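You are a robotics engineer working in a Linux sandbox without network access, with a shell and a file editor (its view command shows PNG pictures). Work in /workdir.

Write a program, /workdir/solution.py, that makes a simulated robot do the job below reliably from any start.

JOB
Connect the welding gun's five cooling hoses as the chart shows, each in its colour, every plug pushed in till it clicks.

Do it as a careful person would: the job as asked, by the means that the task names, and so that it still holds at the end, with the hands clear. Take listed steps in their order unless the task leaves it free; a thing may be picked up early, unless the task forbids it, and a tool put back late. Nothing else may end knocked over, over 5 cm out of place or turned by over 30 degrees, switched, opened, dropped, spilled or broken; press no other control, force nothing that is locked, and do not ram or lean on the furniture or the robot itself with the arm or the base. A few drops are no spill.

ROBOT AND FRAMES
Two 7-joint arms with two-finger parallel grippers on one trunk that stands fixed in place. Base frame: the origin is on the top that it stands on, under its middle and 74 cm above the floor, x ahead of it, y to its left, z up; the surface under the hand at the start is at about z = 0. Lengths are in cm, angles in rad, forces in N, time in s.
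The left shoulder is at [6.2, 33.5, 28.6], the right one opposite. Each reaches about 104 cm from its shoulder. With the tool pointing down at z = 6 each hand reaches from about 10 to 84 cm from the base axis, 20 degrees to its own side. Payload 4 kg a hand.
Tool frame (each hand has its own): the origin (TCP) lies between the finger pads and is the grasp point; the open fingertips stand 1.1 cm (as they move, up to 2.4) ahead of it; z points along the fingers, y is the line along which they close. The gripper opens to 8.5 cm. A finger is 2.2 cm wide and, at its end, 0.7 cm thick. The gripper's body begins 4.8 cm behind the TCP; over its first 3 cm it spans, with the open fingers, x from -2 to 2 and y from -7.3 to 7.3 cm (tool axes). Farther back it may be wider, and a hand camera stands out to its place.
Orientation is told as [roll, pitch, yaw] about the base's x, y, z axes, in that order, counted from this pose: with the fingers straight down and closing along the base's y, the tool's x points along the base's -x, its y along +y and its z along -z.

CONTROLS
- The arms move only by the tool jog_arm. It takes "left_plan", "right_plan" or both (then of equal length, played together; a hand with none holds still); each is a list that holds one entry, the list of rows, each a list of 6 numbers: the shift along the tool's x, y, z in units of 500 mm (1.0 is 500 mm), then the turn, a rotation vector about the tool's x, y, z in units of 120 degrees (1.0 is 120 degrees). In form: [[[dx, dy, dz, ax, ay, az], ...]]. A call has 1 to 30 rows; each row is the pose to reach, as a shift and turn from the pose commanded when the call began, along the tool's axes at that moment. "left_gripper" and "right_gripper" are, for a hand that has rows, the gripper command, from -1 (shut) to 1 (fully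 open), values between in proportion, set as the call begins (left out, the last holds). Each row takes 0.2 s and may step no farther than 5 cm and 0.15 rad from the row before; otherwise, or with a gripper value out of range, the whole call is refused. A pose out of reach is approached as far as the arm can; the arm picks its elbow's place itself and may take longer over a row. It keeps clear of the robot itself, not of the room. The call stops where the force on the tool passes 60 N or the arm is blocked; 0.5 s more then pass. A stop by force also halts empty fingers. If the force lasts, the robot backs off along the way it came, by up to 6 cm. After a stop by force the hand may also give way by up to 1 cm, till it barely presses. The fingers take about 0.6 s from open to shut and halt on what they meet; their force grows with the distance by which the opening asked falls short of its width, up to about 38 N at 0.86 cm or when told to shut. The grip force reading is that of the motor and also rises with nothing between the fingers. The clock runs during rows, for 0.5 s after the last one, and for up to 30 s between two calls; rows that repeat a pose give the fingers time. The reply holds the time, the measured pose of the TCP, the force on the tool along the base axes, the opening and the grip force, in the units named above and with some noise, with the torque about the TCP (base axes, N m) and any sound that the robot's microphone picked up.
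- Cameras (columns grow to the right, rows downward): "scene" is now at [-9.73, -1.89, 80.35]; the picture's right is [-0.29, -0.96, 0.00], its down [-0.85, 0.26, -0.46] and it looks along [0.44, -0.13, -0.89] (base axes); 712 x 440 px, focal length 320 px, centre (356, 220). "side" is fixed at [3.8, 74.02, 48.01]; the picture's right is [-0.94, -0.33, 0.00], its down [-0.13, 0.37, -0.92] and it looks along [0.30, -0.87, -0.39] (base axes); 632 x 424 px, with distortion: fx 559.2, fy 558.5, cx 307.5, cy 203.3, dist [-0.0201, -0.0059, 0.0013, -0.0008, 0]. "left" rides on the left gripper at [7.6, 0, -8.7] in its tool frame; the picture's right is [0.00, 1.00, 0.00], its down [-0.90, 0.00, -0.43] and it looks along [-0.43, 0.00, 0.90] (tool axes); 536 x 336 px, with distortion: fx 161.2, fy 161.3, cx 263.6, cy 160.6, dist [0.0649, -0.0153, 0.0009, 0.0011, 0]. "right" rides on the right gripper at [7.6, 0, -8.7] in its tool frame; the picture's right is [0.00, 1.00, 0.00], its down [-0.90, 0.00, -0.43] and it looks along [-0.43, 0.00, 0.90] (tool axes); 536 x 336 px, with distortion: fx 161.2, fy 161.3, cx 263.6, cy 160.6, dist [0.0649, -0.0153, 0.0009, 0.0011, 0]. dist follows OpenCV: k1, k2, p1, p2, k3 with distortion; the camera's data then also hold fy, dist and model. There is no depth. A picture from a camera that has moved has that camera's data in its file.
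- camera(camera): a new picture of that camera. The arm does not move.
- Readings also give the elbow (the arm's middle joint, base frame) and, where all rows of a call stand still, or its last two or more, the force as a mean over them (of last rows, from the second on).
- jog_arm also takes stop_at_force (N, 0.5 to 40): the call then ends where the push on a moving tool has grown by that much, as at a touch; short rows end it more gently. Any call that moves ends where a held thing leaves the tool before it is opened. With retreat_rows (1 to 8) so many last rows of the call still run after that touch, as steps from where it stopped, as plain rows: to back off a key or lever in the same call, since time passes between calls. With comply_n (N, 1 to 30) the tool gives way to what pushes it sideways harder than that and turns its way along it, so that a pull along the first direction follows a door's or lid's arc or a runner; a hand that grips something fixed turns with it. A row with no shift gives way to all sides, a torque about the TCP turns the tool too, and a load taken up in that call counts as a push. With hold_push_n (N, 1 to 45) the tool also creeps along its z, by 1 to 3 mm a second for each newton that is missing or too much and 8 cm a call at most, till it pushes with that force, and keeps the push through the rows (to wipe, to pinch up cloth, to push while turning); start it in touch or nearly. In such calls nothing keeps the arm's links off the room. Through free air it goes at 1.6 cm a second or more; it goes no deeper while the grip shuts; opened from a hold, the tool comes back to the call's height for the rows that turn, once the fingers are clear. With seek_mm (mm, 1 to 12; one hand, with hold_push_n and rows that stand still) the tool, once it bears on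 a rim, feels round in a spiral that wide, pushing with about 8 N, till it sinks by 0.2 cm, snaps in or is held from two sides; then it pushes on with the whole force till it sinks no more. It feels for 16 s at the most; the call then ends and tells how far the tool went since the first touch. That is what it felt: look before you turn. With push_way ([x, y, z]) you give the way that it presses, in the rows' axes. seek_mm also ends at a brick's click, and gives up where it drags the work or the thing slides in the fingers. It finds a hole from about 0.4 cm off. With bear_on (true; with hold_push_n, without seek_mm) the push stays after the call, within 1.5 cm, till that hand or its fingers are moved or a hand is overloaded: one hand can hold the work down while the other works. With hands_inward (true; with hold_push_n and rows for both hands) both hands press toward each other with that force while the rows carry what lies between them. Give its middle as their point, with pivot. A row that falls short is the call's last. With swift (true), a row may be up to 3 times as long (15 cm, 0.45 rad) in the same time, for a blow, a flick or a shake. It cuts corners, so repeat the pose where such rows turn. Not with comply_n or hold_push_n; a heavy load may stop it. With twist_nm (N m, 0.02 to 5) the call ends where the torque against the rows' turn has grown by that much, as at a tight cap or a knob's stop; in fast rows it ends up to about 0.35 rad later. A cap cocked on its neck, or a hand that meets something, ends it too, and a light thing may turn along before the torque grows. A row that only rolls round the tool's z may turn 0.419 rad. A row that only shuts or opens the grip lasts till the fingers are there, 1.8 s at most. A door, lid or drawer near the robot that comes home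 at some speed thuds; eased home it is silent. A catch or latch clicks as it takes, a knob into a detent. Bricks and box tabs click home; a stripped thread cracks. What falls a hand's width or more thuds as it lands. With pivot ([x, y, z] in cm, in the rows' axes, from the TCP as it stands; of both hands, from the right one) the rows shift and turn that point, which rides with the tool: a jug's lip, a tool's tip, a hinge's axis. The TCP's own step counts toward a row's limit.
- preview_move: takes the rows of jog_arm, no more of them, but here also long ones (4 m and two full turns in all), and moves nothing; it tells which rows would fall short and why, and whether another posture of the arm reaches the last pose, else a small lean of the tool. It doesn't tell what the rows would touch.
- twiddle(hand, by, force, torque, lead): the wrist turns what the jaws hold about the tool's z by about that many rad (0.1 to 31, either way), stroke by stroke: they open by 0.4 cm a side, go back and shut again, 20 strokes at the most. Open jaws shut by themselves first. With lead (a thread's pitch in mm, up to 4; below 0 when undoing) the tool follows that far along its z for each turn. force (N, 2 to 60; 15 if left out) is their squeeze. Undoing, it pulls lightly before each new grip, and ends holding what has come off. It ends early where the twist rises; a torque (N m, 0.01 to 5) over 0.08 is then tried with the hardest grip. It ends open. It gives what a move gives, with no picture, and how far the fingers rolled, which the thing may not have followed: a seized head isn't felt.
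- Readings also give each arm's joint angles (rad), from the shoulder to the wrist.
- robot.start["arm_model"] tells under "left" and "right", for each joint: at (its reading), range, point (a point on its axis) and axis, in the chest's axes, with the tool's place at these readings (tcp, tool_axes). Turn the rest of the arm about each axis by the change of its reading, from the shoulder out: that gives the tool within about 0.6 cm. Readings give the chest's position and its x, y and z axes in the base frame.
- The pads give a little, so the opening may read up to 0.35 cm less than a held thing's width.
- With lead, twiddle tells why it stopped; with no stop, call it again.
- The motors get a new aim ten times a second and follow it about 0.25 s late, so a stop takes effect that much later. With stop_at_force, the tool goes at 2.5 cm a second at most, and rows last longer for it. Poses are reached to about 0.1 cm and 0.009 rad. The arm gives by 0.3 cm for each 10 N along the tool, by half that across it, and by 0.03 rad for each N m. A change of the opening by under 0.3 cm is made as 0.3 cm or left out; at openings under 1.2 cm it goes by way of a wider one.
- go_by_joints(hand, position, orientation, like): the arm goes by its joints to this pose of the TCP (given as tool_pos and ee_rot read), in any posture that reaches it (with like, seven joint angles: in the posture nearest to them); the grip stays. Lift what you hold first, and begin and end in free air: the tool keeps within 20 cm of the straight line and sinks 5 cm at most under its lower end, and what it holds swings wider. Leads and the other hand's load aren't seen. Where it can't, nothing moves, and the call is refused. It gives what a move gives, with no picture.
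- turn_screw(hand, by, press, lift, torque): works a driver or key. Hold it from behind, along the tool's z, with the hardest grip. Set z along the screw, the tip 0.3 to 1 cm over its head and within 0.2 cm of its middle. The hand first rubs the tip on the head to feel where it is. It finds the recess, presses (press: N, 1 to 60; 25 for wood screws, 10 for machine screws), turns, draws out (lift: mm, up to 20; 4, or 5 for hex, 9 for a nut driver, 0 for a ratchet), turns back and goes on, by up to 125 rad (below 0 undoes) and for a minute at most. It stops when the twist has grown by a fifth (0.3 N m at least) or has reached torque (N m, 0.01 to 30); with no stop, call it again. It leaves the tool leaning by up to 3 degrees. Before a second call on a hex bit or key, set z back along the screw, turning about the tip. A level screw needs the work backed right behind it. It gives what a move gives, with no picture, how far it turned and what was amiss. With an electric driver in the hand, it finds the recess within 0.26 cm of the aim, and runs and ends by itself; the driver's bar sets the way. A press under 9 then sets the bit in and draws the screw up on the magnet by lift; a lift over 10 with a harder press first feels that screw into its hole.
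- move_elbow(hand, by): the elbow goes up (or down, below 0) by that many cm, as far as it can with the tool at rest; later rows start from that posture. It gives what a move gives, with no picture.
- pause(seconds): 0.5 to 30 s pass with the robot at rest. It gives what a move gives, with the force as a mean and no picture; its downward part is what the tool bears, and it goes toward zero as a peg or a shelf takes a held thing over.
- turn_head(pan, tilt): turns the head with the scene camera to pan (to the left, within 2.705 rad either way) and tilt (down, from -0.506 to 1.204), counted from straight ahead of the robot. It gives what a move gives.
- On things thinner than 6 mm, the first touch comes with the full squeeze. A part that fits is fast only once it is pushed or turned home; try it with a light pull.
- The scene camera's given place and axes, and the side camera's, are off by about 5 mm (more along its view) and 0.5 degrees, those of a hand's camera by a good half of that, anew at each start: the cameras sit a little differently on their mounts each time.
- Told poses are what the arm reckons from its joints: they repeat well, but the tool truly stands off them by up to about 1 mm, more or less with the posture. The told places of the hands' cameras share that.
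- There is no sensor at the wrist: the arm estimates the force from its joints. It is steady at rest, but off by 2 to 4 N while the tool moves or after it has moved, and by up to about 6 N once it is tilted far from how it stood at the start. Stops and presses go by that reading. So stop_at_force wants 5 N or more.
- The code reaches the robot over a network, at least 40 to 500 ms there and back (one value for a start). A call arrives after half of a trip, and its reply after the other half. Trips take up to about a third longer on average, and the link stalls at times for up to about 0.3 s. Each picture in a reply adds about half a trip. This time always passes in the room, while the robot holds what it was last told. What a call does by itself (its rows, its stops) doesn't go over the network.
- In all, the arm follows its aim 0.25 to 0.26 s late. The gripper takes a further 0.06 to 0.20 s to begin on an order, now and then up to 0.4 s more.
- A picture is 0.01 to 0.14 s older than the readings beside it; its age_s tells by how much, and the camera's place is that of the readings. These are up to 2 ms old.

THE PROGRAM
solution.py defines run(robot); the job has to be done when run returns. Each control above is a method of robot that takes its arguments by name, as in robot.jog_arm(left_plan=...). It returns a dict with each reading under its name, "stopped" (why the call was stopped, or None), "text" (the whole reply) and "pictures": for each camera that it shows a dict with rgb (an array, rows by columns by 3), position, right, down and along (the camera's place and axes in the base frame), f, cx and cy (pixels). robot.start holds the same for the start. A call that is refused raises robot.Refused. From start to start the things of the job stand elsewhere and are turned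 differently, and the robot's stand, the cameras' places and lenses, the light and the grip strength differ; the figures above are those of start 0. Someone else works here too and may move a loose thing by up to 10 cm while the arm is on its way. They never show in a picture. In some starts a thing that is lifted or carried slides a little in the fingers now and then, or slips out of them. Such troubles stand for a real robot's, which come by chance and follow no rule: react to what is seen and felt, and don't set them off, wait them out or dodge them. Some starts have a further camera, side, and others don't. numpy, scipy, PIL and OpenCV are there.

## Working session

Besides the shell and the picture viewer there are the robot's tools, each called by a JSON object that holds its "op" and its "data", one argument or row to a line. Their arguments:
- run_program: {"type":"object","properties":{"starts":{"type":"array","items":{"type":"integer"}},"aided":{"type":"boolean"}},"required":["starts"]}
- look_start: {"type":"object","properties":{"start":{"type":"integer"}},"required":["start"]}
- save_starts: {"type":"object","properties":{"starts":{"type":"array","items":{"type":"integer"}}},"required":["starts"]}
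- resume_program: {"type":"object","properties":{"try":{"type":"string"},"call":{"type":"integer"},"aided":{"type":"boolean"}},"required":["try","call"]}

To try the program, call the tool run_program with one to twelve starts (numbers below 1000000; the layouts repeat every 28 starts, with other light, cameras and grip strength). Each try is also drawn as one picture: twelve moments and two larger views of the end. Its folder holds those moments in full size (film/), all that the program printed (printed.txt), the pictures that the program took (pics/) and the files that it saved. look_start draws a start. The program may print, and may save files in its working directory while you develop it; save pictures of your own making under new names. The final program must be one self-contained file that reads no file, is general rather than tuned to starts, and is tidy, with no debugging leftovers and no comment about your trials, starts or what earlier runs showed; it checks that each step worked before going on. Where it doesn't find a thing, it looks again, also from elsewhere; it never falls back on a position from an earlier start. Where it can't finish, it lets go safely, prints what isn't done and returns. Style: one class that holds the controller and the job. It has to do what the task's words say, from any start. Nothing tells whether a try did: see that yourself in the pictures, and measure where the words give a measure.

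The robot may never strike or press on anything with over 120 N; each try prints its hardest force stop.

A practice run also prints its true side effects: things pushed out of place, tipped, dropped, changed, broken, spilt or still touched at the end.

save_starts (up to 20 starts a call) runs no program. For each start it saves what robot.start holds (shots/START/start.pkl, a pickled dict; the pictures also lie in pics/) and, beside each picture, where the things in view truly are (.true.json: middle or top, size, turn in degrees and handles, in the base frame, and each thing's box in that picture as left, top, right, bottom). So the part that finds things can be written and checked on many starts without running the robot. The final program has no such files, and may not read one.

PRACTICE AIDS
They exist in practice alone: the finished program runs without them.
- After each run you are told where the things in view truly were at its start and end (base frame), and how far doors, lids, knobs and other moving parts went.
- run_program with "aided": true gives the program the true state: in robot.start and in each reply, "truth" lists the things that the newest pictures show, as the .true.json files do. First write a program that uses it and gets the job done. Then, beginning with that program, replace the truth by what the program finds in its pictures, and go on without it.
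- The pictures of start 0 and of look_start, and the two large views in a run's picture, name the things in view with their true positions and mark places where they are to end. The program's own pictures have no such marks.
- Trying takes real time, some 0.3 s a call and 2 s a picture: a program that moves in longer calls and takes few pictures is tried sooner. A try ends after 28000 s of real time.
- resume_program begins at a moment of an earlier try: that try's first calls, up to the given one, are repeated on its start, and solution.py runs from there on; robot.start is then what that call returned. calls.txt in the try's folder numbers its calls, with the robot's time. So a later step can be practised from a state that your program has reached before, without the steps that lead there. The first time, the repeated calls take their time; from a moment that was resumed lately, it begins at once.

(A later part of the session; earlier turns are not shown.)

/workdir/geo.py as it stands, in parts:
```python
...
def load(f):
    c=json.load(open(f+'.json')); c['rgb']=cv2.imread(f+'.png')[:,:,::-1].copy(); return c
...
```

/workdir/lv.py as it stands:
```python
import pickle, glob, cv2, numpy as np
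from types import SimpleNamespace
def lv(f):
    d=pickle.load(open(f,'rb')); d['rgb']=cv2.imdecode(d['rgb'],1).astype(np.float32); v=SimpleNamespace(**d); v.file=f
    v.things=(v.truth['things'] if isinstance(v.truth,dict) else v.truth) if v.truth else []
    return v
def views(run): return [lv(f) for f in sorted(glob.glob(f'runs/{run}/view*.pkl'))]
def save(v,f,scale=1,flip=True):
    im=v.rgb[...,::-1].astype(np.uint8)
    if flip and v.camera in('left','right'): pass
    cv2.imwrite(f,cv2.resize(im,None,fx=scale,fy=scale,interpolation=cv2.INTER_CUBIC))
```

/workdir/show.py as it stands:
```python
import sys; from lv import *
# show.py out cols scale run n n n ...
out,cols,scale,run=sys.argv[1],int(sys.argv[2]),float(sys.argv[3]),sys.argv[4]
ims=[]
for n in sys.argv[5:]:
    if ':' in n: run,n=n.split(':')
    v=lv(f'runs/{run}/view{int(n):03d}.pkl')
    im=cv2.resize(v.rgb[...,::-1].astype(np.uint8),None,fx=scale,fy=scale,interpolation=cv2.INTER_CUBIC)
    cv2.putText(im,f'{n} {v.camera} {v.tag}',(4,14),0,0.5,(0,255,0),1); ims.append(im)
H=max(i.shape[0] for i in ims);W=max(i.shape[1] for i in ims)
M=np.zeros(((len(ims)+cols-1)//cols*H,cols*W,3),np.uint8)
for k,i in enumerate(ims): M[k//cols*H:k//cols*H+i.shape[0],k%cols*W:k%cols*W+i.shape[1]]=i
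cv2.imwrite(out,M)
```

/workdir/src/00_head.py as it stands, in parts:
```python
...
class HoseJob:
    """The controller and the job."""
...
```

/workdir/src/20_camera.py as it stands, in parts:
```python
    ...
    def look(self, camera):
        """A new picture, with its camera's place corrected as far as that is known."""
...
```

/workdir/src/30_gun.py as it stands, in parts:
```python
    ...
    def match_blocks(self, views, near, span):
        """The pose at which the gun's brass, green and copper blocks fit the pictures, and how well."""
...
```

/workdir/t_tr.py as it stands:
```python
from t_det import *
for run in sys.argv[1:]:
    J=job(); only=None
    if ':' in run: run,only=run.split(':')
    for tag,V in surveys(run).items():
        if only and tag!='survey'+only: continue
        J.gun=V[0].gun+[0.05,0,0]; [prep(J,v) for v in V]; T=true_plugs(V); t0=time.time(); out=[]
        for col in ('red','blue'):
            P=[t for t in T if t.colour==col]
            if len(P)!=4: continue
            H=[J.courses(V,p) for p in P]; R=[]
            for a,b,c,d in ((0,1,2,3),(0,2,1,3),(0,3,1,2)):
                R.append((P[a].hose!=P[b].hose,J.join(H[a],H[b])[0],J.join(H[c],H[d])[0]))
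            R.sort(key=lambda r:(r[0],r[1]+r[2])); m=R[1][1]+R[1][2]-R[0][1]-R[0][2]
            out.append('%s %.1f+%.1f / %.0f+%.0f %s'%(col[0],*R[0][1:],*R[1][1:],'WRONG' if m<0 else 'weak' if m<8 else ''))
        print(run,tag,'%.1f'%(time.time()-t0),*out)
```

View /workdir/v/a.png

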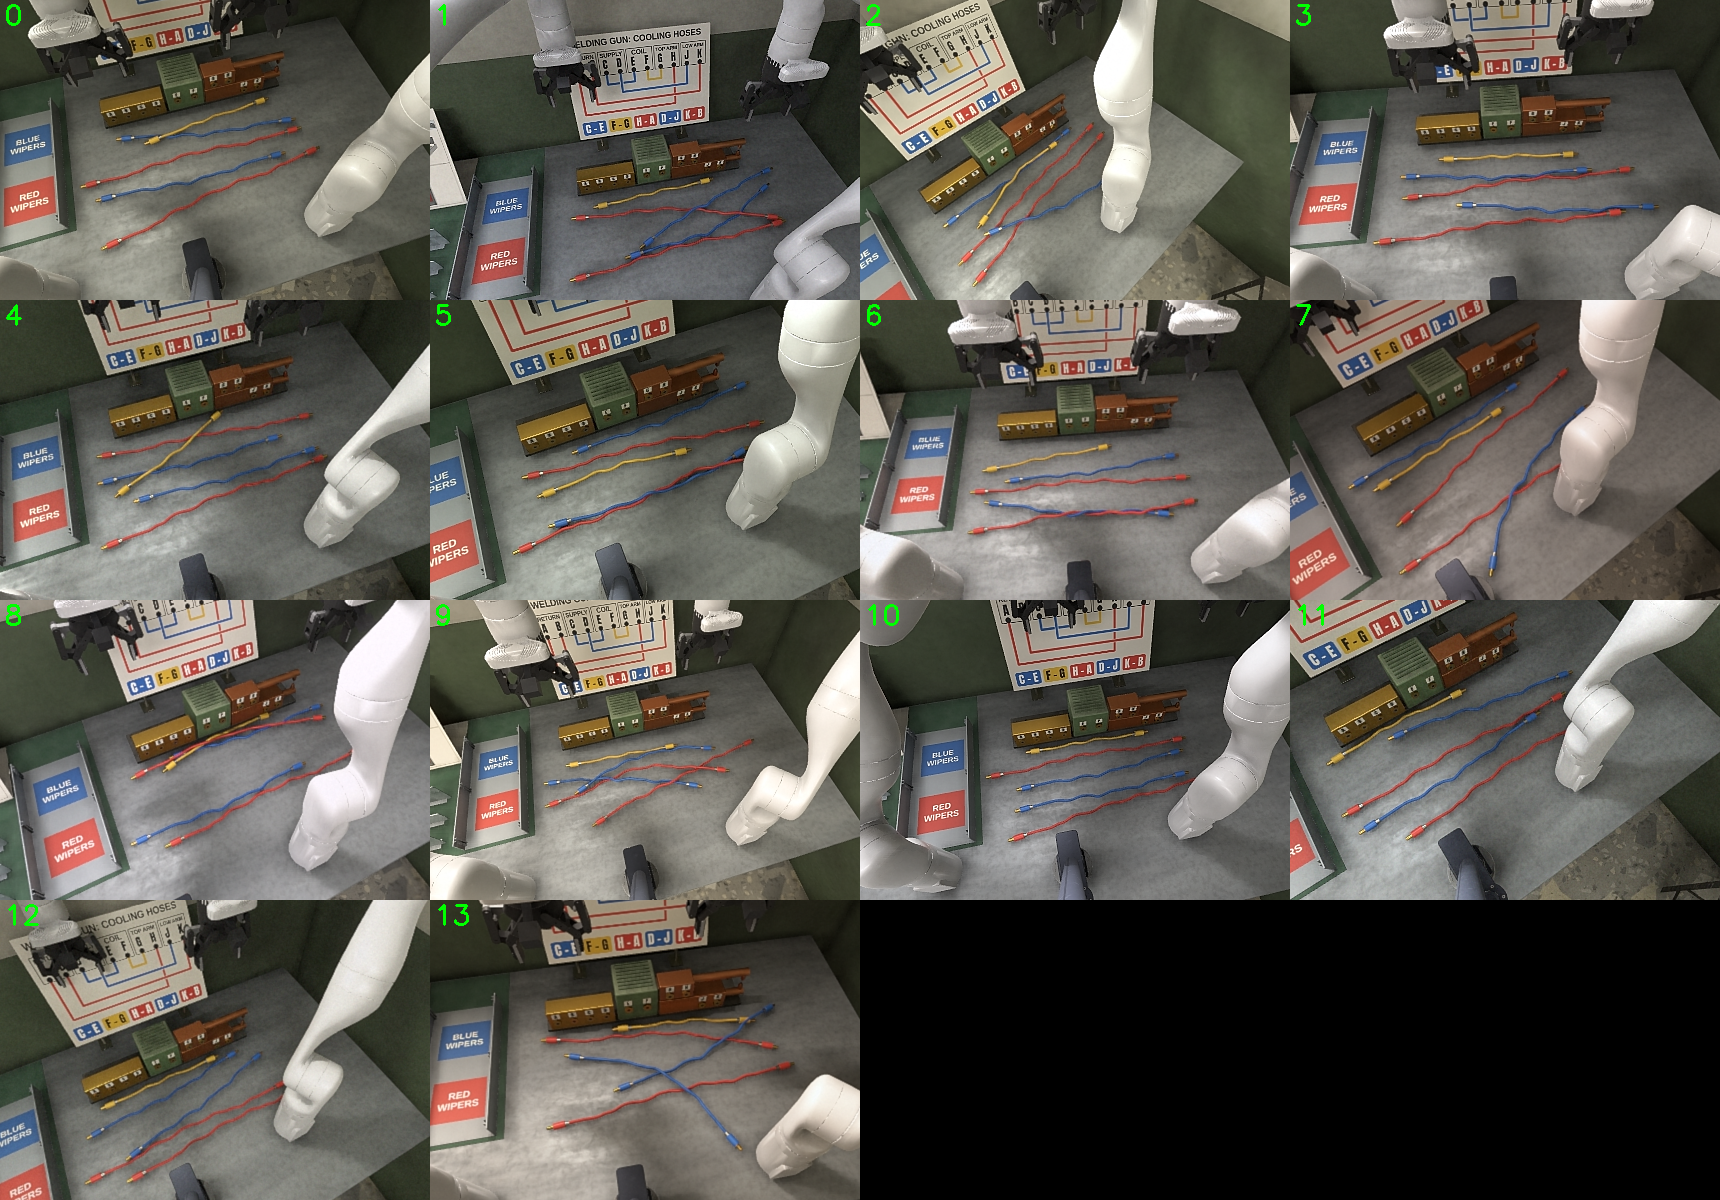

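```bash
cd /workdir; python show.py v/a.png 3 1.1 009_start3 43 44 45 46 47 48 41 42 49; cat runs/009_start3/log.txt | cut -c1-230 | sed -n 1,60p
```

```text
  5.4 l n=19 st [34.97, 10.83, 24.02, -0.77, -0.0, 0.0] F [1.6, 0.6, 1.5] gap 2.96 q [0.6, 0.2, -0.1, 1.8, 0.0, 1.2, 0.1] el 29 
  5.4 r n=19 st [37.05, -19.67, 23.99, 0.77, -0.0, 0.0] F [0.3, -0.1, 0.6] gap 3.04 q [-0.2, 0.2, -0.7, 1.9, 0.1, 1.2, 0.2] el -35 
  10.0 l n=19 st [33.2, 13.42, 13.86, 1.6, 0.0, -0.0] F [1.7, 0.0, 2.0] gap 2.96 q [0.8, 0.3, 0.3, 2.1, -0.1, 0.8, -2.1] el 25 
  10.0 r n=19 st [33.24, -18.51, 13.82, -1.6, 0.0, 0.0] F [1.3, 1.4, 0.4] gap 3.04 q [0.2, 0.2, -0.3, 2.1, 0.1, 0.8, -2.2] el -32 
  14.5 l n=13 st [33.25, 8.85, 13.93, -0.06, 0.0, -0.0] F [2.1, 1.2, 0.2] gap 2.96 q [0.7, 0.3, -0.1, 2.0, 0.0, 0.8, -0.7] el 25 
  14.5 r n=13 st [30.17, -29.35, 14.4, -0.9, 0.26, 0.0] F [0.1, 2.4, -0.7] gap 3.04 q [0.1, 0.0, -0.4, 2.4, 0.4, 0.7, -1.7] el -33 
  17.8 l n=12 st [33.25, 4.59, 13.93, -1.6, 0.0, 0.0] F [1.1, 1.1, 0.7] gap 2.96 q [0.5, 0.4, -0.5, 1.9, 0.2, 0.9, 0.6] el 26 
  17.8 r n=12 st [30.16, -29.35, 14.39, -0.9, 0.25, -0.0] F [0.2, 2.0, -0.5] gap 3.04 q [0.1, 0.0, -0.4, 2.4, 0.4, 0.7, -1.7] el -33 
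  21.8 l n=11 st [31.59, 14.49, 14.14, -0.29, 0.13, 0.0] F [1.5, 0.9, -0.2] gap 2.96 q [0.5, 0.2, -0.2, 2.2, 0.1, 0.6, -0.5] el 30 
  21.8 r n=11 st [31.67, -18.54, 14.16, 0.41, 0.12, 0.0] F [-0.8, -0.2, 0.7] gap 3.04 q [0.1, 0.1, -0.5, 2.3, 0.1, 0.6, -0.2] el -33 
  24.7 l n=10 st [30.08, 23.33, 14.37, 0.9, 0.24, -0.0] F [1.4, 0.5, -1.3] gap 2.96 q [0.7, 0.1, 0.0, 2.3, 0.4, 0.8, -1.9] el 31 
  24.7 r n=10 st [33.15, -8.59, 13.88, 1.61, -0.0, 0.0] F [-1.1, -0.8, 0.9] gap 3.04 q [0.2, 0.4, -0.7, 2.0, 0.4, 0.9, 0.5] el -31 
  30.7 l n=13 st [34.31, 18.51, 23.17, 0.0, -0.15, 0.01] F [1.5, 2.0, 0.3] gap 2.96 q [0.3, 0.2, -0.2, 1.8, -0.0, 1.3, -0.4] el 31 
  30.7 r n=13 st [34.25, -25.53, 23.15, -0.01, -0.15, 0.01] F [-0.5, 0.2, 0.9] gap 3.04 q [-0.1, 0.2, -0.4, 1.9, 0.0, 1.2, -0.3] el -34 
  35.3 l n=13 st [26.45, 15.8, 22.69, 1.57, -0.11, -0.0] F [2.3, 1.2, 0.4] gap 2.96 q [0.4, -0.1, -0.2, 2.1, -0.1, 1.0, -2.1] el 35 
  35.3 r n=13 st [23.34, -5.13, 21.02, -1.57, 0.11, 0.0] F [-0.6, 1.6, -0.1] gap 3.04 q [0.9, 0.2, -0.2, 1.9, 0.1, 1.2, -2.7] el -26 
  39.2 l n=6 st [23.44, -1.89, 21.08, 1.57, 0.1, -0.0] F [2.1, 1.8, 0.2] gap 2.96 q [0.8, 0.4, -0.4, 1.7, 0.2, 1.2, -2.9] el 22 
  39.2 r n=6 st [24.52, -24.75, 22.64, -1.57, -0.11, 0.0] F [0.7, -0.6, 0.7] gap 3.04 q [0.5, -0.2, 0.2, 2.3, -0.1, 1.1, -1.8] el -38 
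F [('b', 0, [28.6, 8.2, 0.8], 1.49), ('b', 0, [23.7, -39.4, 0.8], -1.65), ('b', 3, [38.6, 23.3, 0.8], 1.53), ('b', 3, [36.3, -24.4, 0.8], -1.61), ('y', 6, [43.3, 13.1, 0.8], 1.53), ('y', 6, [41.8, -21.7, 0.8], -1.61), ('r', 9, [20
  44.5 r n=13 st [30.09, -43.97, 48.0, -0.0, -0.0, 0.0] F [0.7, 0.5, -0.2] gap 3.04 q [0.9, -0.2, 1.0, 1.3, 0.2, 1.9, 0.1] el -40 
  47.3 l n=10 st [43.25, 12.83, 9.5, 1.53, 0.3, -0.11] F [0.8, 1.2, 0.0] gap 2.96 q [0.6, 0.6, -0.3, 1.8, 0.5, 1.0, -2.7] el 21 
  48.6 l n=2 st [43.34, 12.8, 2.62, 1.53, 0.3, -0.12] F [0.7, 0.6, 0.1] gap 2.96 q [0.6, 0.7, -0.2, 1.8, 0.6, 0.8, -2.8] el 18 
  50.0 l n=3 st [43.33, 12.87, 0.64, 1.53, 0.3, -0.12] F [1.4, 1.6, -0.1] gap 2.96 q [0.6, 0.8, -0.2, 1.9, 0.6, 0.7, -2.8] el 17 
  51.7 l n=2 st [43.36, 12.87, 0.65, 1.54, 0.3, -0.12] F [1.1, 1.8, -0.2] gap 1.6 q [0.6, 0.8, -0.2, 1.9, 0.6, 0.7, -2.8] el 17 
  53.0 l n=2 st [43.35, 12.87, 3.65, 1.53, 0.3, -0.12] F [1.5, 1.5, -1.7] gap 1.6 q [0.6, 0.7, -0.2, 1.8, 0.6, 0.8, -2.8] el 18 
  58.0 l n=18 st [44.0, -5.56, 5.84, -0.01, 0.3, -0.0] F [-0.2, 1.1, -0.2] gap 1.6 q [0.6, 0.8, -0.5, 1.7, 0.9, 0.8, -1.7] el 17 
  59.8 l n=2 st [45.07, -5.42, 5.75, 0.0, 0.3, 0.0] F [-0.7, 1.3, -0.5] gap 1.6 q [0.6, 0.8, -0.5, 1.7, 0.9, 0.8, -1.6] el 17 
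  62.5 l n=9 st [46.69, -5.48, 5.81, -0.0, 0.29, 0.01] F [-14.5, 4.2, 3.8] gap 1.6 q [0.6, 0.8, -0.5, 1.6, 0.9, 0.8, -1.6] el 18 
  63.9 l n=3 st [46.77, -5.47, 5.75, -0.0, 0.27, 0.01] F [-25.3, 7.5, 7.1] gap 1.56 q [0.5, 0.8, -0.6, 1.6, 0.9, 0.8, -1.5] el 18 
  65.2 l n=2 st [46.83, -5.48, 5.74, -0.01, 0.27, 0.02] F [-31.3, 9.3, 9.6] gap 1.56 q [0.5, 0.8, -0.6, 1.6, 0.9, 0.9, -1.5] el 18 
  66.4 l n=2 st [47.36, -5.48, 5.7, -0.0, 0.27, 0.02] F [-28.3, 8.5, 8.9] gap 1.56 q [0.5, 0.8, -0.6, 1.6, 0.9, 0.9, -1.5] el 18  heard: snap
  68.5 l n=6 st [47.37, -5.48, 5.66, -0.0, 0.29, 0.0] F [-3.0, 0.9, -1.5] gap 1.56 q [0.6, 0.8, -0.5, 1.6, 0.9, 0.8, -1.6] el 18 
  69.9 l n=2 st [47.5, -5.47, 5.76, -0.0, 0.3, 0.0] F [-0.6, 1.0, 0.2] gap 2.96 q [0.6, 0.8, -0.5, 1.6, 0.9, 0.8, -1.6] el 18 
  72.4 l n=8 st [43.5, -5.43, 18.04, -0.0, 0.3, 0.0] F [0.4, 1.2, -1.0] gap 2.96 q [0.5, 0.6, -0.7, 1.6, 0.7, 1.1, -1.4] el 22 
  75.8 l n=9 st [34.27, 18.42, 23.18, 0.0, -0.15, 0.0] F [1.2, 0.3, 0.4] gap 2.96 q [-0.3, 0.3, -0.9, 1.8, 0.2, 1.3, -0.7] el 38 
  75.8 r n=9 st [34.23, -25.57, 23.14, 0.0, -0.15, -0.0] F [0.6, 2.0, 0.4] gap 3.04 q [0.9, 0.2, 0.8, 1.9, -0.1, 1.3, -0.0] el -28 
  80.7 l n=14 st [26.46, 15.87, 22.72, 1.57, -0.1, 0.0] F [2.1, 2.4, 0.9] gap 2.96 q [-0.3, -0.1, -0.8, 2.1, -0.2, 1.0, -2.0] el 33 
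  80.7 r n=14 st [23.43, -5.03, 21.21, -1.57, 0.1, -0.0] F [1.6, 1.9, -1.2] gap 3.04 q [1.6, 0.2, 0.6, 1.9, -0.1, 1.2, -2.5] el -24 
  84.4 l n=6 st [23.49, -1.94, 21.16, 1.57, 0.1, 0.0] F [2.1, 1.8, -0.1] gap 2.96 q [0.6, 0.4, -0.8, 1.7, 0.3, 1.3, -3.0] el 24 
  84.4 r n=6 st [24.46, -24.96, 22.64, -1.57, -0.1, -0.0] F [1.6, -0.2, 0.2] gap 3.04 q [1.4, -0.4, 0.8, 2.3, 0.2, 1.1, -2.3] el -49 
G [('b', 0, [28.6, 8.2, 0.8], 1.49), ('b', 0, [23.7, -39.4, 0.8], -1.65), ('b', 3, [38.6, 23.3, 0.8], 1.53), ('b', 3, [36.0, -24.5, 0.8], -1.65), ('y', 6, [38.9, -23.7, 1.0], -0.69), ('r', 9, [20.7, 28.3, 0.8], 1.61), ('r', 9, [22
  89.9 r n=13 st [30.04, -43.86, 48.1, 0.0, 0.01, -0.0] F [0.5, -0.2, 0.1] gap 3.04 q [1.4, -0.5, 1.0, 1.3, 0.4, 2.1, -0.2] el -51 
  93.0 l n=11 st [31.5, -13.36, 18.99, 0.38, 0.21, 0.0] F [1.3, 2.1, -0.8] gap 2.96 q [0.8, 0.7, -0.8, 1.3, 0.7, 1.4, -2.0] el 14 
  96.0 l n=11 st [38.91, -23.71, 9.53, -0.69, 0.3, 0.0] F [0.4, 1.4, 0.9] gap 2.96 q [0.7, 1.0, -0.9, 1.3, 1.1, 1.1, -1.1] el 12 
  97.4 l n=2 st [38.78, -23.51, 2.44, -0.69, 0.3, 0.0] F [-0.2, 0.7, 0.0] gap 2.96 q [0.7, 1.1, -0.9, 1.4, 1.2, 0.9, -1.2] el 10 
  98.9 l n=3 st [38.78, -23.7, 0.37, -0.69, 0.3, -0.0] F [1.6, 1.1, 0.9] gap 2.96 q [0.7, 1.1, -0.8, 1.4, 1.2, 0.9, -1.2] el 10 
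  100.5 l n=2 st [38.78, -23.71, 0.38, -0.69, 0.3, -0.0] F [1.3, 0.8, 0.7] gap 1.6 q [0.7, 1.1, -0.8, 1.4, 1.2, 0.9, -1.2] el 10 
  101.7 l n=2 st [38.85, -23.7, 3.33, -0.69, 0.3, -0.0] F [-0.9, 1.4, -0.5] gap 1.6 q [0.7, 1.1, -0.9, 1.4, 1.2, 0.9, -1.2] el 11 
  106.2 l n=15 st [44.34, -11.59, 8.62, 0.0, 0.47, 0.01] F [-1.1, 0.6, -0.9] gap 1.6 q [0.7, 0.8, -0.7, 1.6, 1.2, 1.0, -1.9] el 14 
  108.0 l n=2 st [45.32, -11.45, 8.55, 0.0, 0.47, -0.0] F [-1.2, 1.1, -1.4] gap 1.6 q [0.7, 0.8, -0.7, 1.6, 1.2, 1.0, -1.9] el 14 
  110.6 l n=9 st [46.92, -11.46, 8.57, -0.0, 0.46, 0.0] F [-14.6, 6.1, 2.2] gap 1.6 q [0.7, 0.9, -0.7, 1.6, 1.2, 1.0, -1.8] el 14 
  112.1 l n=3 st [47.4, -11.47, 8.62, -0.0, 0.46, 0.0] F [-19.8, 7.9, 3.9] gap 1.6 q [0.7, 0.9, -0.7, 1.5, 1.2, 1.0, -1.8] el 14  heard: snap
  113.9 l n=4 st [47.4, -11.47, 8.6, 0.0, 0.47, 0.0] F [-4.2, 2.2, -0.4] gap 1.6 q [0.7, 0.9, -0.7, 1.6, 1.2, 1.0, -1.8] el 14 
  115.5 l n=2 st [47.51, -11.47, 8.55, 0.0, 0.47, 0.0] F [-1.2, 1.5, -1.2] gap 2.96 q [0.7, 0.9, -0.7, 1.6, 1.2, 1.0, -1.8] el 14 
  117.6 l n=6 st [43.43, -11.41, 17.98, -0.0, 0.47, -0.0] F [0.2, 1.2, -1.7] gap 2.96 q [0.7, 0.7, -0.8, 1.5, 1.0, 1.2, -1.7] el 17 
  120.6 l n=9 st [34.34, 18.49, 23.27, -0.0, -0.15, -0.0] F [1.8, 1.0, 0.7] gap 2.96 q [-0.5, 0.5, -1.3, 1.8, 0.3, 1.3, -0.9] el 42 
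  120.6 r n=9 st [34.17, -25.47, 23.16, 0.0, -0.15, -0.0] F [0.3, -1.2, 1.6] gap 3.04 q [1.3, 0.3, 1.3, 1.9, -0.3, 1.3, 0.2] el -21 
  126.3 l n=14 st [26.49, 15.87, 22.69, 1.57, -0.1, 0.0] F [1.8, 1.9, 0.5] gap 2.96 q [-0.7, -0.1, -1.1, 2.1, -0.2, 1.1, -1.9] el 30 
  126.3 r n=14 st [23.51, -4.95, 21.35, -1.58, 0.1, 0.0] F [-0.6, 0.7, 1.9] gap 3.04 q [1.8, 0.2, 0.9, 1.9, -0.1, 1.2, -2.4] el -22 
  130.4 l n=6 st [23.45, -1.94, 21.14, 1.57, 0.1, 0.0] F [1.7, 2.1, 0.6] gap 2.96 q [0.6, 0.5, -0.8, 1.7, 0.4, 1.3, -3.1] el 24 
```

View /workdir/v/a.png

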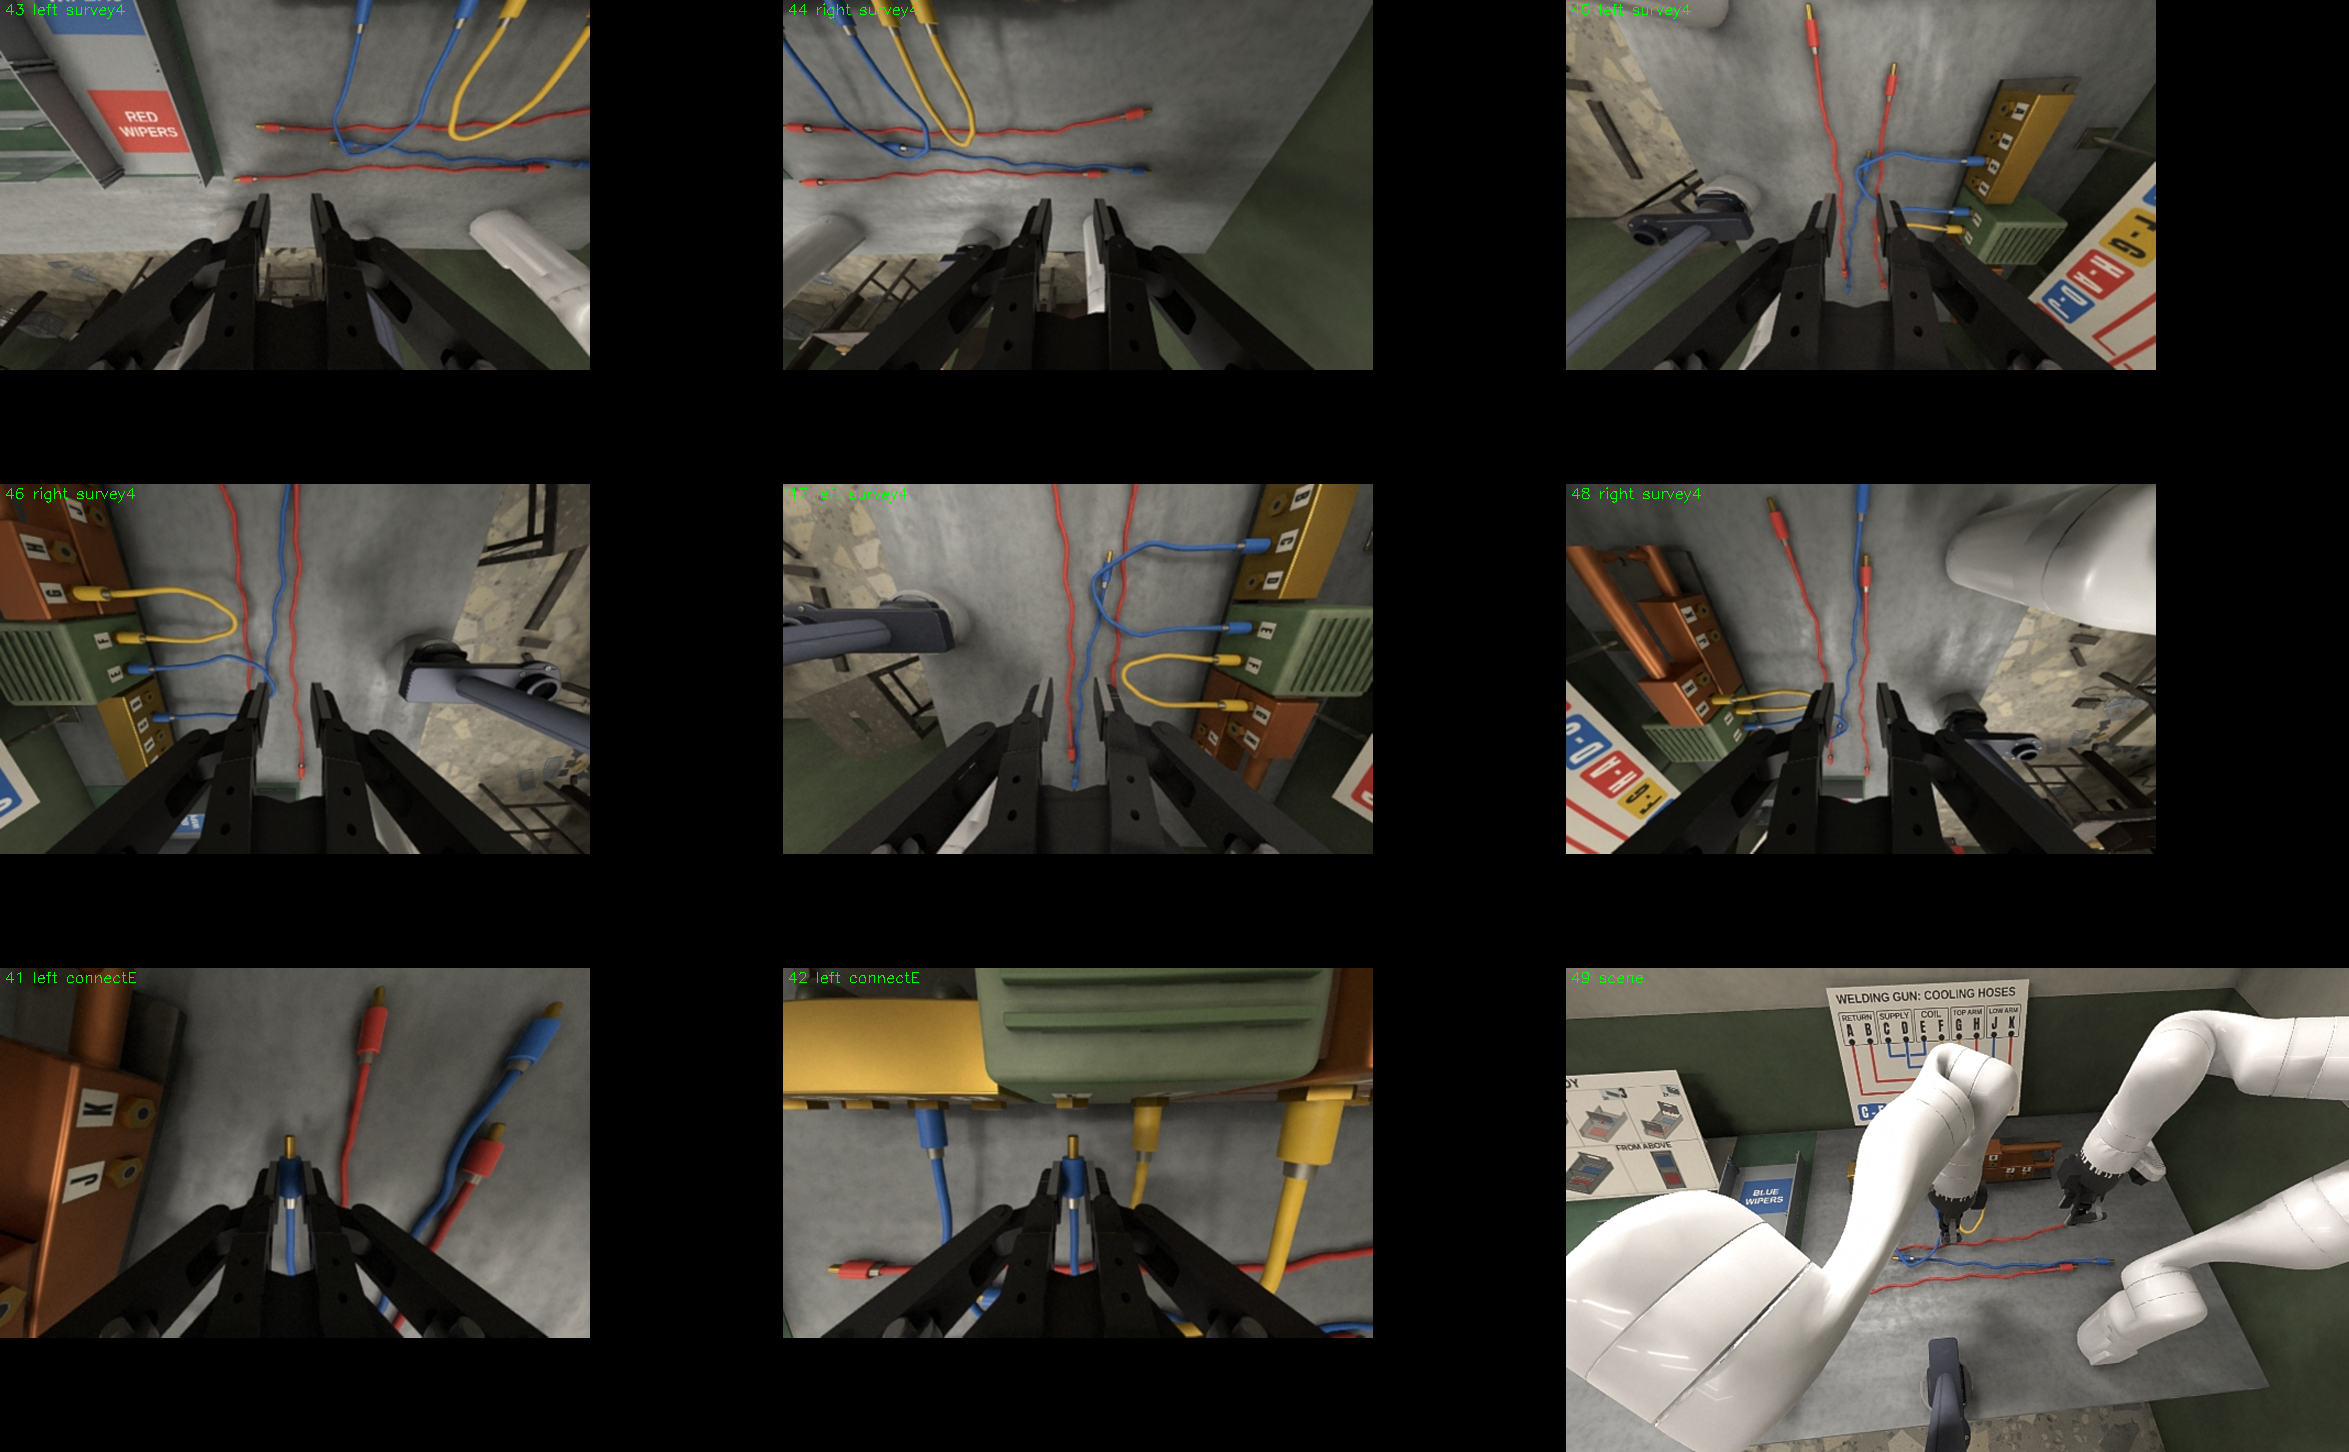

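```bash
cd /workdir; cat dev2.py; cut -c1-200 runs/010_start3/printed.txt | head -90
```

```text
class Exp(Dev):
    def trial(self,hand,name,grip,off,mode):
        st=self.port_stance(name,grip,0,1.9)
        tcp,ax=self.pose_of(st); tip=tcp+ax@grip.middle+np.array([3,0,0])
        st[3:]+=off[2:]
        tcp,ax2=self.pose_of(st); tip2=tcp+ax2@grip.middle+ax2@ax.T@np.array([3,0,0])
        st[:3]+=tip-tip2+[0,off[0],off[1]]
        self.glide({hand:[st]},step=0.8); self.glide({hand:[st]})
        rest=self.force(hand); goal=self.pose(hand)[1]; inward=np.array([1.,0,0]); tool=goal.T
        out=[]; snap=False
        if mode in('plain','null'):
            for step in (2.2,0.5,0.4,0.4,0.4,0.4):
                load=self.force(hand)-rest
                side=(load-inward*(load@inward))*0.03*(mode=='null')
                turn=Rotation.from_matrix(self.pose(hand)[1].T@goal).as_rotvec()*(mode=='null')
                n=int(step/0.3)+1
                r=self.jog({hand:[np.r_[tool@(inward*step*k/n+side),turn] for k in range(1,n+1)]})
                out.append((round(float(self.short_of_seat(hand,grip)),2),(self.force(hand)-rest).round().astype(int).tolist()))
                if 'snap' in r.get('heard',''): snap=True;break
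                if out[-1][1][0]<-30 or (out[-1][0]>1.1 and out[-1][1][0]<-20): break
        elif mode=='comply':
            for step in (2.2,0.5,0.4,0.4,0.4,0.4):
                n=int(step/0.3)+1
                r=self.jog({hand:[np.r_[tool@(inward*step*k/n),0,0,0] for k in range(1,n+1)]},comply_n=4)
                out.append((round(float(self.short_of_seat(hand,grip)),2),(self.force(hand)-rest).round().astype(int).tolist()))
                if 'snap' in r.get('heard',''): snap=True;break
                if out[-1][1][0]<-30 or (out[-1][0]>1.1 and out[-1][1][0]<-20): break
        pull=[]
        for k in range(12):
            r=self.jog({hand:[np.r_[tool@(-inward*0.25*j),0,0,0] for j in (1,2)]})
            pull.append(int((self.force(hand)-rest)[0])); 
            if 'pop' in r.get('heard',''): pull.append('pop')
            if self.short_of_seat(hand,grip)>2.0: break
        v=self.look(hand); T=v.truth['things'] if isinstance(v.truth,dict) else v.truth
        c=min((np.array(t['centre']) for t in T if 'plug' in t['name']),key=lambda c:np.linalg.norm(c-v.tcp))
        print(off,mode,'SNAP' if snap else 'no',out,max(p for p in pull if p!='pop'),((c-v.tcp)@v.tool).round(2).tolist(),flush=True)
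    def run(self):
        self.furniture=[((-6,-5.5,0),(9,5.5,14))]
        self.find_gun(); self.measure_gun(); print(self.gun)
        plugs=self.true_plugs(self.look_from(((22,6,33,1.57,-0.1),(25,-30,33,-1.57,0.1))))
        p=max((p for p in plugs if p.colour=='yellow'),key=lambda p:p.at[1]); hand='left'; name='F'
        st=self.grip_stances(hand,p.at-0.3*p.axis,np.arctan2(p.axis[1],p.axis[0]),[0.15],[0])[0][0]
        self.hover(hand,st); self.glide({hand:[st+[0,0,2,0,0,0]]}); self.glide({hand:[st]},step=1.0)
        st=self.stance(hand); self.set_gap(hand,0); grip=self.grip_of(st,p); print(grip)
        self.glide({hand:[st+[0,0,3,0,0,0]]},step=1.5); self.glide({hand:self.route(hand,name,grip,0)},step=3.0)
        for off in ((0,0,0,0,0),(0,-.15,0,0,0),(0.15,0,0,0,0),(0,0,0,0.07,0),(0,0,0,-0.07,0),(0,0,0.07,0,0),(0,0.25,0,0,0),(0,-0.25,0,0,0),(0,0,0,0.14,0),(-0.35,0,0,0,0)):
            for mode in ('null','plain')+(('comply',) if off in((0,0,0,0,0),(0,0,0,0.07,0),(0,-.15,0,0,0)) else ()):
                self.trial(hand,name,grip,off,mode)
def run(robot):
    try: Exp(robot).run()
    finally: LOG.flush()
[ 4.84562022e+01  1.84930588e+01 -9.42090572e-05]
namespace(middle=array([0.29102546, 0.        , 2.05395693]), lean=np.float64(0.14499663537293217))
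(0, 0, 0, 0, 0) null SNAP [(0.76, [-12, 2, 1]), (0.62, [-18, 3, 1]), (0.18, [-17, 2, 1])] 9 [0.69, -0.01, 1.96]
(0, 0, 0, 0, 0) plain SNAP [(0.73, [-14, 4, 3]), (0.71, [-21, 5, 5]), (0.17, [-19, 5, 4])] 8 [0.64, 0.03, 2.02]
(0, 0, 0, 0, 0) comply SNAP [(0.67, [-14, 4, 3]), (0.57, [-19, 5, 4]), (0.18, [-20, 5, 4])] 8 [0.66, 0.03, 2.03]
(0, -0.15, 0, 0, 0) null SNAP [(0.7, [-12, 3, 4]), (0.59, [-17, 3, 4]), (0.16, [-16, 1, 3])] 10 [0.67, 0.01, 1.99]
(0, -0.15, 0, 0, 0) plain SNAP [(0.71, [-12, 2, 2]), (0.59, [-18, 5, 7]), (0.17, [-17, 4, 5])] 10 [0.67, 0.05, 2.02]
(0, -0.15, 0, 0, 0) comply SNAP [(0.71, [-12, 3, 3]), (0.59, [-18, 4, 6]), (0.17, [-17, 5, 6])] 9 [0.62, -0.04, 1.96]
(0.15, 0, 0, 0, 0) null SNAP [(0.71, [-11, 0, 1]), (0.57, [-16, 0, 2]), (0.15, [-15, 0, 2])] 10 [0.68, 0.04, 2.0]
(0.15, 0, 0, 0, 0) plain SNAP [(0.71, [-12, 2, 2]), (0.63, [-18, 2, 4]), (0.62, [-23, 4, 6]), (0.14, [-21, 4, 5])] 9 [0.59, 0.01, 2.02]
(0, 0, 0, 0.07, 0) null no [(1.17, [-18, 4, 4]), (1.16, [-26, 4, 5])] 13 [0.59, 0.02, 2.08]
(0, 0, 0, 0.07, 0) plain SNAP [(0.87, [-13, 6, 6]), (0.77, [-20, 7, 7]), (0.69, [-25, 9, 10]), (0.53, [-28, 10, 12]), (0.11, [-28, 10, 11])] 17 [0.63, 0.02, 1.97]
(0, 0, 0, 0.07, 0) comply SNAP [(0.75, [-12, 3, 2]), (0.62, [-18, 5, 7]), (0.49, [-23, 6, 8]), (0.1, [-23, 5, 8])] 13 [0.57, 0.01, 1.94]
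(0, 0, 0, -0.07, 0) null no [(1.28, [-19, 6, 6]), (1.24, [-25, 4, 4])] 3 [0.66, -0.0, 1.98]
(0, 0, 0, -0.07, 0) plain no [(1.3, [-20, 7, 7]), (1.28, [-26, 8, 10])] 1 [0.64, 0.01, 1.92]
(0, 0, 0.07, 0, 0) null no [(1.24, [-20, 6, 6]), (1.14, [-27, 6, 5])] 0 [0.6, 0.06, 1.89]
(0, 0, 0.07, 0, 0) plain no [(1.26, [-20, 5, 5]), (1.23, [-27, 8, 10])] 0 [0.66, 0.04, 1.99]
(0, 0.25, 0, 0, 0) null no [(1.17, [-18, 4, 3]), (1.08, [-23, 3, 2]), (1.04, [-28, 2, 2]), (0.96, [-32, 2, 2])] 11 [0.65, 0.01, 2.0]
(0, 0.25, 0, 0, 0) plain no [(1.28, [-20, 6, 7]), (1.26, [-28, 8, 10])] 0 [0.67, 0.04, 1.94]
(0, -0.25, 0, 0, 0) null no [(1.72, [-27, 6, 9])] 0 [0.63, 0.01, 1.97]
(0, -0.25, 0, 0, 0) plain no [(1.67, [-27, 6, 8])] 0 [0.62, -0.01, 1.95]
(0, 0, 0, 0.14, 0) null no [(1.68, [-26, 5, 7])] 0 [0.55, 0.05, 1.99]
(0, 0, 0, 0.14, 0) plain no [(1.63, [-25, 7, 8])] 6 [0.56, 0.06, 1.99]
(-0.35, 0, 0, 0, 0) null no [(1.7, [-25, 6, 7])] 1 [0.58, 0.05, 1.92]
(-0.35, 0, 0, 0, 0) plain no [(1.69, [-25, 3, 5])] 1 [0.64, -0.01, 1.97]
```

```bash
cd /workdir; cat > t_gun.py <<'E'
from off import *
import json
for s in range(14):
    st=pickle.load(open(f'shots/{s}/start.pkl','rb'))
    class R:
        start=st
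        def camera(self,camera): return st
    J=HoseJob(R()); g,sc=J.match_blocks([J.look('scene')],(50,10,0),(24,42,0.3))
    print(s,g.round(2),round(sc,2),st['left_tool_pos'],st['right_tool_pos'],st['left_ee_rot'][2],st['right_ee_rot'][2],J.shoulder['left'].round(1))
E
python t_gun.py
```

```text
0 [5.000e+01 1.375e+01 1.000e-02] 0.95 [36.61, 8.54, 34.44] [32.0, -19.83, 39.99] 0.0 0.002 [ 6.2 33.5 28.6]
1 [48.    8.75 -0.  ] 0.93 [53.97, 6.13, 34.78] [38.98, -37.83, 35.08] 0.0 0.0 [ 6.2 33.5 28.6]
2 [ 4.425e+01  2.750e+00 -1.000e-02] 0.93 [45.75, -4.69, 40.73] [40.42, -46.15, 39.47] 0.0 0.0 [ 6.4 33.4 28.6]
3 [49.   19.25 -0.  ] 0.94 [36.64, 8.39, 36.52] [40.92, -20.98, 36.48] 0.0 0.0 [ 6.2 33.5 28.6]
4 [4.95e+01 8.25e+00 1.00e-02] 0.96 [45.92, -2.6, 39.59] [35.76, -29.02, 37.03] 0.0 0.002 [ 6.4 33.4 28.6]
5 [38.5  9.5 -0. ] 0.95 [45.31, -7.9, 36.25] [44.6, -50.31, 35.83] 0.002 0.0 [ 6.4 33.4 28.6]
6 [50.25 18.   -0.  ] 0.95 [36.03, 10.8, 38.12] [32.34, -19.19, 40.28] 0.001 0.002 [ 6.2 33.5 28.6]
7 [42.75 -0.75 -0.  ] 0.94 [54.1, -5.55, 28.21] [40.49, -47.88, 39.71] 0.002 0.0 [ 6.3 33.4 28.6]
8 [48.5 -6.5 -0. ] 0.92 [45.61, -5.52, 39.68] [39.89, -54.7, 31.11] -0.002 0.002 [ 6.4 33.4 28.6]
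9 [4.825e+01 1.375e+01 1.000e-02] 0.93 [36.44, 9.25, 38.75] [45.3, -29.97, 31.97] 0.0 0.002 [ 6.2 33.5 28.6]
10 [3.775e+01 9.250e+00 1.000e-02] 0.92 [45.73, -4.75, 38.25] [43.81, -44.87, 36.63] 0.0 0.0 [ 6.4 33.4 28.6]
11 [44.    8.75 -0.  ] 0.93 [45.92, -2.21, 39.78] [32.53, -32.5, 40.76] 0.0 0.002 [ 6.3 33.4 28.6]
12 [3.800e+01 1.425e+01 1.000e-02] 0.93 [54.27, 2.47, 32.85] [37.42, -26.76, 38.92] 0.0 0.0 [ 6.2 33.5 28.6]
13 [50.25 14.5  -0.  ] 0.97 [37.0, 7.14, 39.09] [39.57, -23.57, 37.53] 0.0 -0.002 [ 6.2 33.5 28.6]
```

```bash
cd /workdir; (python t_det.py 009_start0 009_start3 > /tmp/a.txt &  python t_tr.py 009_start0 009_start2 009_start3 009_start6 > /tmp/b.txt; wait); cat /tmp/a.txt /tmp/b.txt
```

```text
009_start0 survey0 17704 3.3 1.7 r0.95/0.19 r0.94/0.07 r0.97/0.09 r0.94/0.08 FPr0.73[ 30 -36  10] FPr0.67[ 34 -35   6] b0.96/0.09 b0.96/0.06 b0.95/0.14 b0.97/0.09 y0.94/0.07 y0.93/0.14 FPy0.65[ 45 -31   8] FPy0.62[ 49 -10   6]
009_start0 survey1 17330 2.1 1.7 r0.96/0.11 r0.94/0.14 r0.96/0.06 r0.94/0.13 FPr0.75[ 30 -36  10] b0.95/0.12 b0.96/0.11 b0.95/0.05 b0.94/0.15 y0.91/0.04 FPy0.61[49 -5  6]
009_start0 survey2 17040 4.2 1.8 r0.95/0.15 r0.94/0.07 r0.96/0.08 r0.94/0.10 FPr0.74[ 30 -36  10] FPr0.67[ 34 -35   5] b0.95/0.11 b0.96/0.06 b0.95/0.06 b0.93/0.08 FPb0.67[ 34 -35   5] y0.90/0.05
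009_start0 survey3 15947 1.6 1.9 r0.95/0.20 r0.94/0.08 r0.97/0.13 r0.90/0.16 FPr0.90[15 19  3] FPr0.73[ 30 -36  10] b0.96/0.07 b0.96/0.08 b0.86/0.16 FPb0.66[47  5  4] y0.92/0.11 FPy0.66[ 49 -16   9] FPy0.64[49 -6  6]
009_start0 survey4 15881 2.9 1.8 r0.95/0.18 r0.94/0.08 r0.96/0.05 r0.91/0.14 FPr0.75[ 29 -36   9] b0.96/0.06 b0.95/0.06 b0.88/0.14 FPb0.65[47  5  4] y0.91/0.04 FPy0.67[ 49 -16   9] FPy0.63[49 -6  6]
009_start0 survey5 15673 3.5 1.8 r0.95/0.13 r0.94/0.07 r0.96/0.08 r0.91/0.14 FPr0.76[ 29 -36   9] b0.92/0.15 b0.88/0.16 FPb0.64[47  5  4] y0.92/0.05 FPy0.65[ 49 -21   9]
009_start0 survey6 16214 3.7 2.1 r0.95/0.16 r0.93/0.04 r0.96/0.08 r0.90/0.13 FPr0.74[ 29 -36  10] b0.87/0.10 FPb0.64[47  5  4] y0.92/0.04 FPy0.66[ 48 -21  10]
009_start0 survey7 16644 1.7 2.0 r0.95/0.17 r0.94/0.07 r0.92/0.17 FPr0.71[ 29 -36  10] FPr0.67[47  9  5] b0.90/0.13 FPb0.63[47  5  4] y0.92/0.02 FPy0.72[ 49 -21   9] FPy0.62[49 -6  6]
009_start0 survey8 16753 3.8 2.0 r0.95/0.19 r0.94/0.10 r0.93/0.15 FPr0.75[ 29 -36  10] FPr0.67[47  9  5] b0.90/0.15 FPb0.64[47  5  4] y0.91/0.09 FPy0.64[ 49 -21   9] FPy0.61[49 -6  6]
009_start0 survey9 17994 1.6 1.9 r0.94/0.11 r0.93/0.20 FPr0.65[47  9  5] b0.90/0.29 FPb0.64[47  5  4] y0.91/0.07 FPy0.73[ 49 -21   9]
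009_start0 survey10 17368 2.6 1.9 r0.93/0.11 FPr0.77[47 14  5] FPr0.65[47  9  5] b0.91/0.14 FPb0.66[32 -8  2] FPb0.64[47  5  4] y0.91/0.11 FPy0.63[49 -6  6]
009_start3 survey0 16823 2.4 1.7 r0.95/0.09 r0.94/0.11 r0.96/0.05 r0.95/0.12 b0.95/0.06 b0.97/0.07 b0.98/0.11 b0.94/0.09 y0.95/0.06 y0.95/0.10 FPy0.63[49 -1  6] FPy0.61[49 -6  6]
009_start3 survey1 16022 1.2 1.7 r0.95/0.10 r0.94/0.10 r0.96/0.03 r0.95/0.12 b0.95/0.03 b0.97/0.12 b0.98/0.10 b0.89/0.18 y0.92/0.07
009_start3 survey2 15750 1.2 1.8 r0.95/0.12 r0.94/0.10 r0.96/0.05 r0.95/0.14 b0.95/0.05 b0.96/0.13 b0.98/0.10 b0.94/0.07 FPy0.62[ 43 -12   9]
009_start3 survey3 15539 1.5 1.8 r0.96/0.11 r0.94/0.10 r0.96/0.08 r0.95/0.10 b0.94/0.06 b0.96/0.13 b0.95/0.07 FPb0.64[47 10  4] FPy0.62[ 43 -12   9]
009_start3 survey4 16109 1.1 1.8 r0.95/0.10 r0.94/0.11 r0.95/0.07 r0.95/0.09 b0.77/0.10 b0.96/0.11 FPy0.72[ 49 -16  10] FPy0.63[ 43 -12   9]
009_start0 survey0 1.8 r 3.3+2.1 / 44+36  b 3.0+4.2 / 37+39 
009_start0 survey1 1.7 r 3.4+3.1 / 36+39  b 3.1+3.6 / 34+40 
009_start0 survey2 1.4 r 3.4+3.7 / 39+37  b 3.4+4.4 / 33+42 
009_start0 survey3 2.1 r 2.9+9.4 / 40+34  b 2.7+13.8 / 27+34 
009_start0 survey4 1.6 r 3.3+9.7 / 39+42  b 3.1+12.2 / 26+34 
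009_start0 survey5 1.8 r 5.4+12.7 / 46+41  b 2.6+12.1 / 20+16 
009_start0 survey6 1.7 r 2.8+13.4 / 50+42  b 4.1+11.9 / 20+20 
009_start0 survey7 1.8 r 2.8+2.7 / 33+24  b 3.3+10.3 / 16+20 
009_start0 survey8 2.2 r 2.8+3.4 / 35+25  b 3.7+10.8 / 16+22 
009_start0 survey9 1.8 r 3.0+3.0 / 18+22  b 3.3+11.8 / 16+22 
009_start0 survey10 1.9 r 4.8+3.3 / 23+10  b 8.2+12.5 / 17+27 
009_start2 survey0 2.1 r 7.7+9.3 / 30+20  b 4.0+14.9 / 41+41 
009_start2 survey1 1.7 r 7.5+10.8 / 28+20  b 3.4+2.5 / 28+33 
009_start3 survey0 1.7 r 3.4+2.3 / 34+30  b 3.6+2.7 / 36+31 
009_start3 survey1 1.5 r 3.8+3.8 / 29+28  b 2.9+3.7 / 44+31 
009_start3 survey2 1.8 r 3.3+3.9 / 34+29  b 4.0+4.8 / 36+30 
009_start3 survey3 1.8 r 3.4+11.7 / 26+27  b 3.9+4.7 / 40+22 
009_start3 survey4 1.6 r 3.3+6.2 / 31+30  b 3.6+4.8 / 39+265 
009_start6 survey0 2.3 r 8.4+3.3 / 31+33  b 21.9+3.5 / 35+42 
009_start6 survey1 1.7 r 8.4+3.6 / 33+38  b 22.6+4.4 / 37+53 
009_start6 survey2 1.8 r 8.1+3.0 / 31+33  b 22.2+3.7 / 39+41 
009_start6 survey3 1.7 r 7.8+15.1 / 33+33  b 22.7+6.0 / 27+33 
009_start6 survey4 1.7 r 9.7+7.3 / 27+24  b 21.8+7.5 / 24+32 
009_start6 survey5 2.3 r 12.0+8.4 / 28+26  b 13.6+11.1 / 14+33 
009_start6 survey6 1.7 r 14.7+13.1 / 22+27  b 14.8+10.2 / 16+34 
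009_start6 survey7 1.8 r 12.9+14.7 / 33+26  b 17.3+11.1 / 15+32 
009_start6 survey8 1.8 r 9.3+14.0 / 18+22  b 20.0+10.3 / 15+34 
009_start6 survey9 1.6 r 11.4+13.8 / 21+21  b 20.4+12.1 / 16+25 
009_start6 survey10 1.9 r 13.3+21.8 / 22+29  b 23.4+12.7 / 13+29 weak
```

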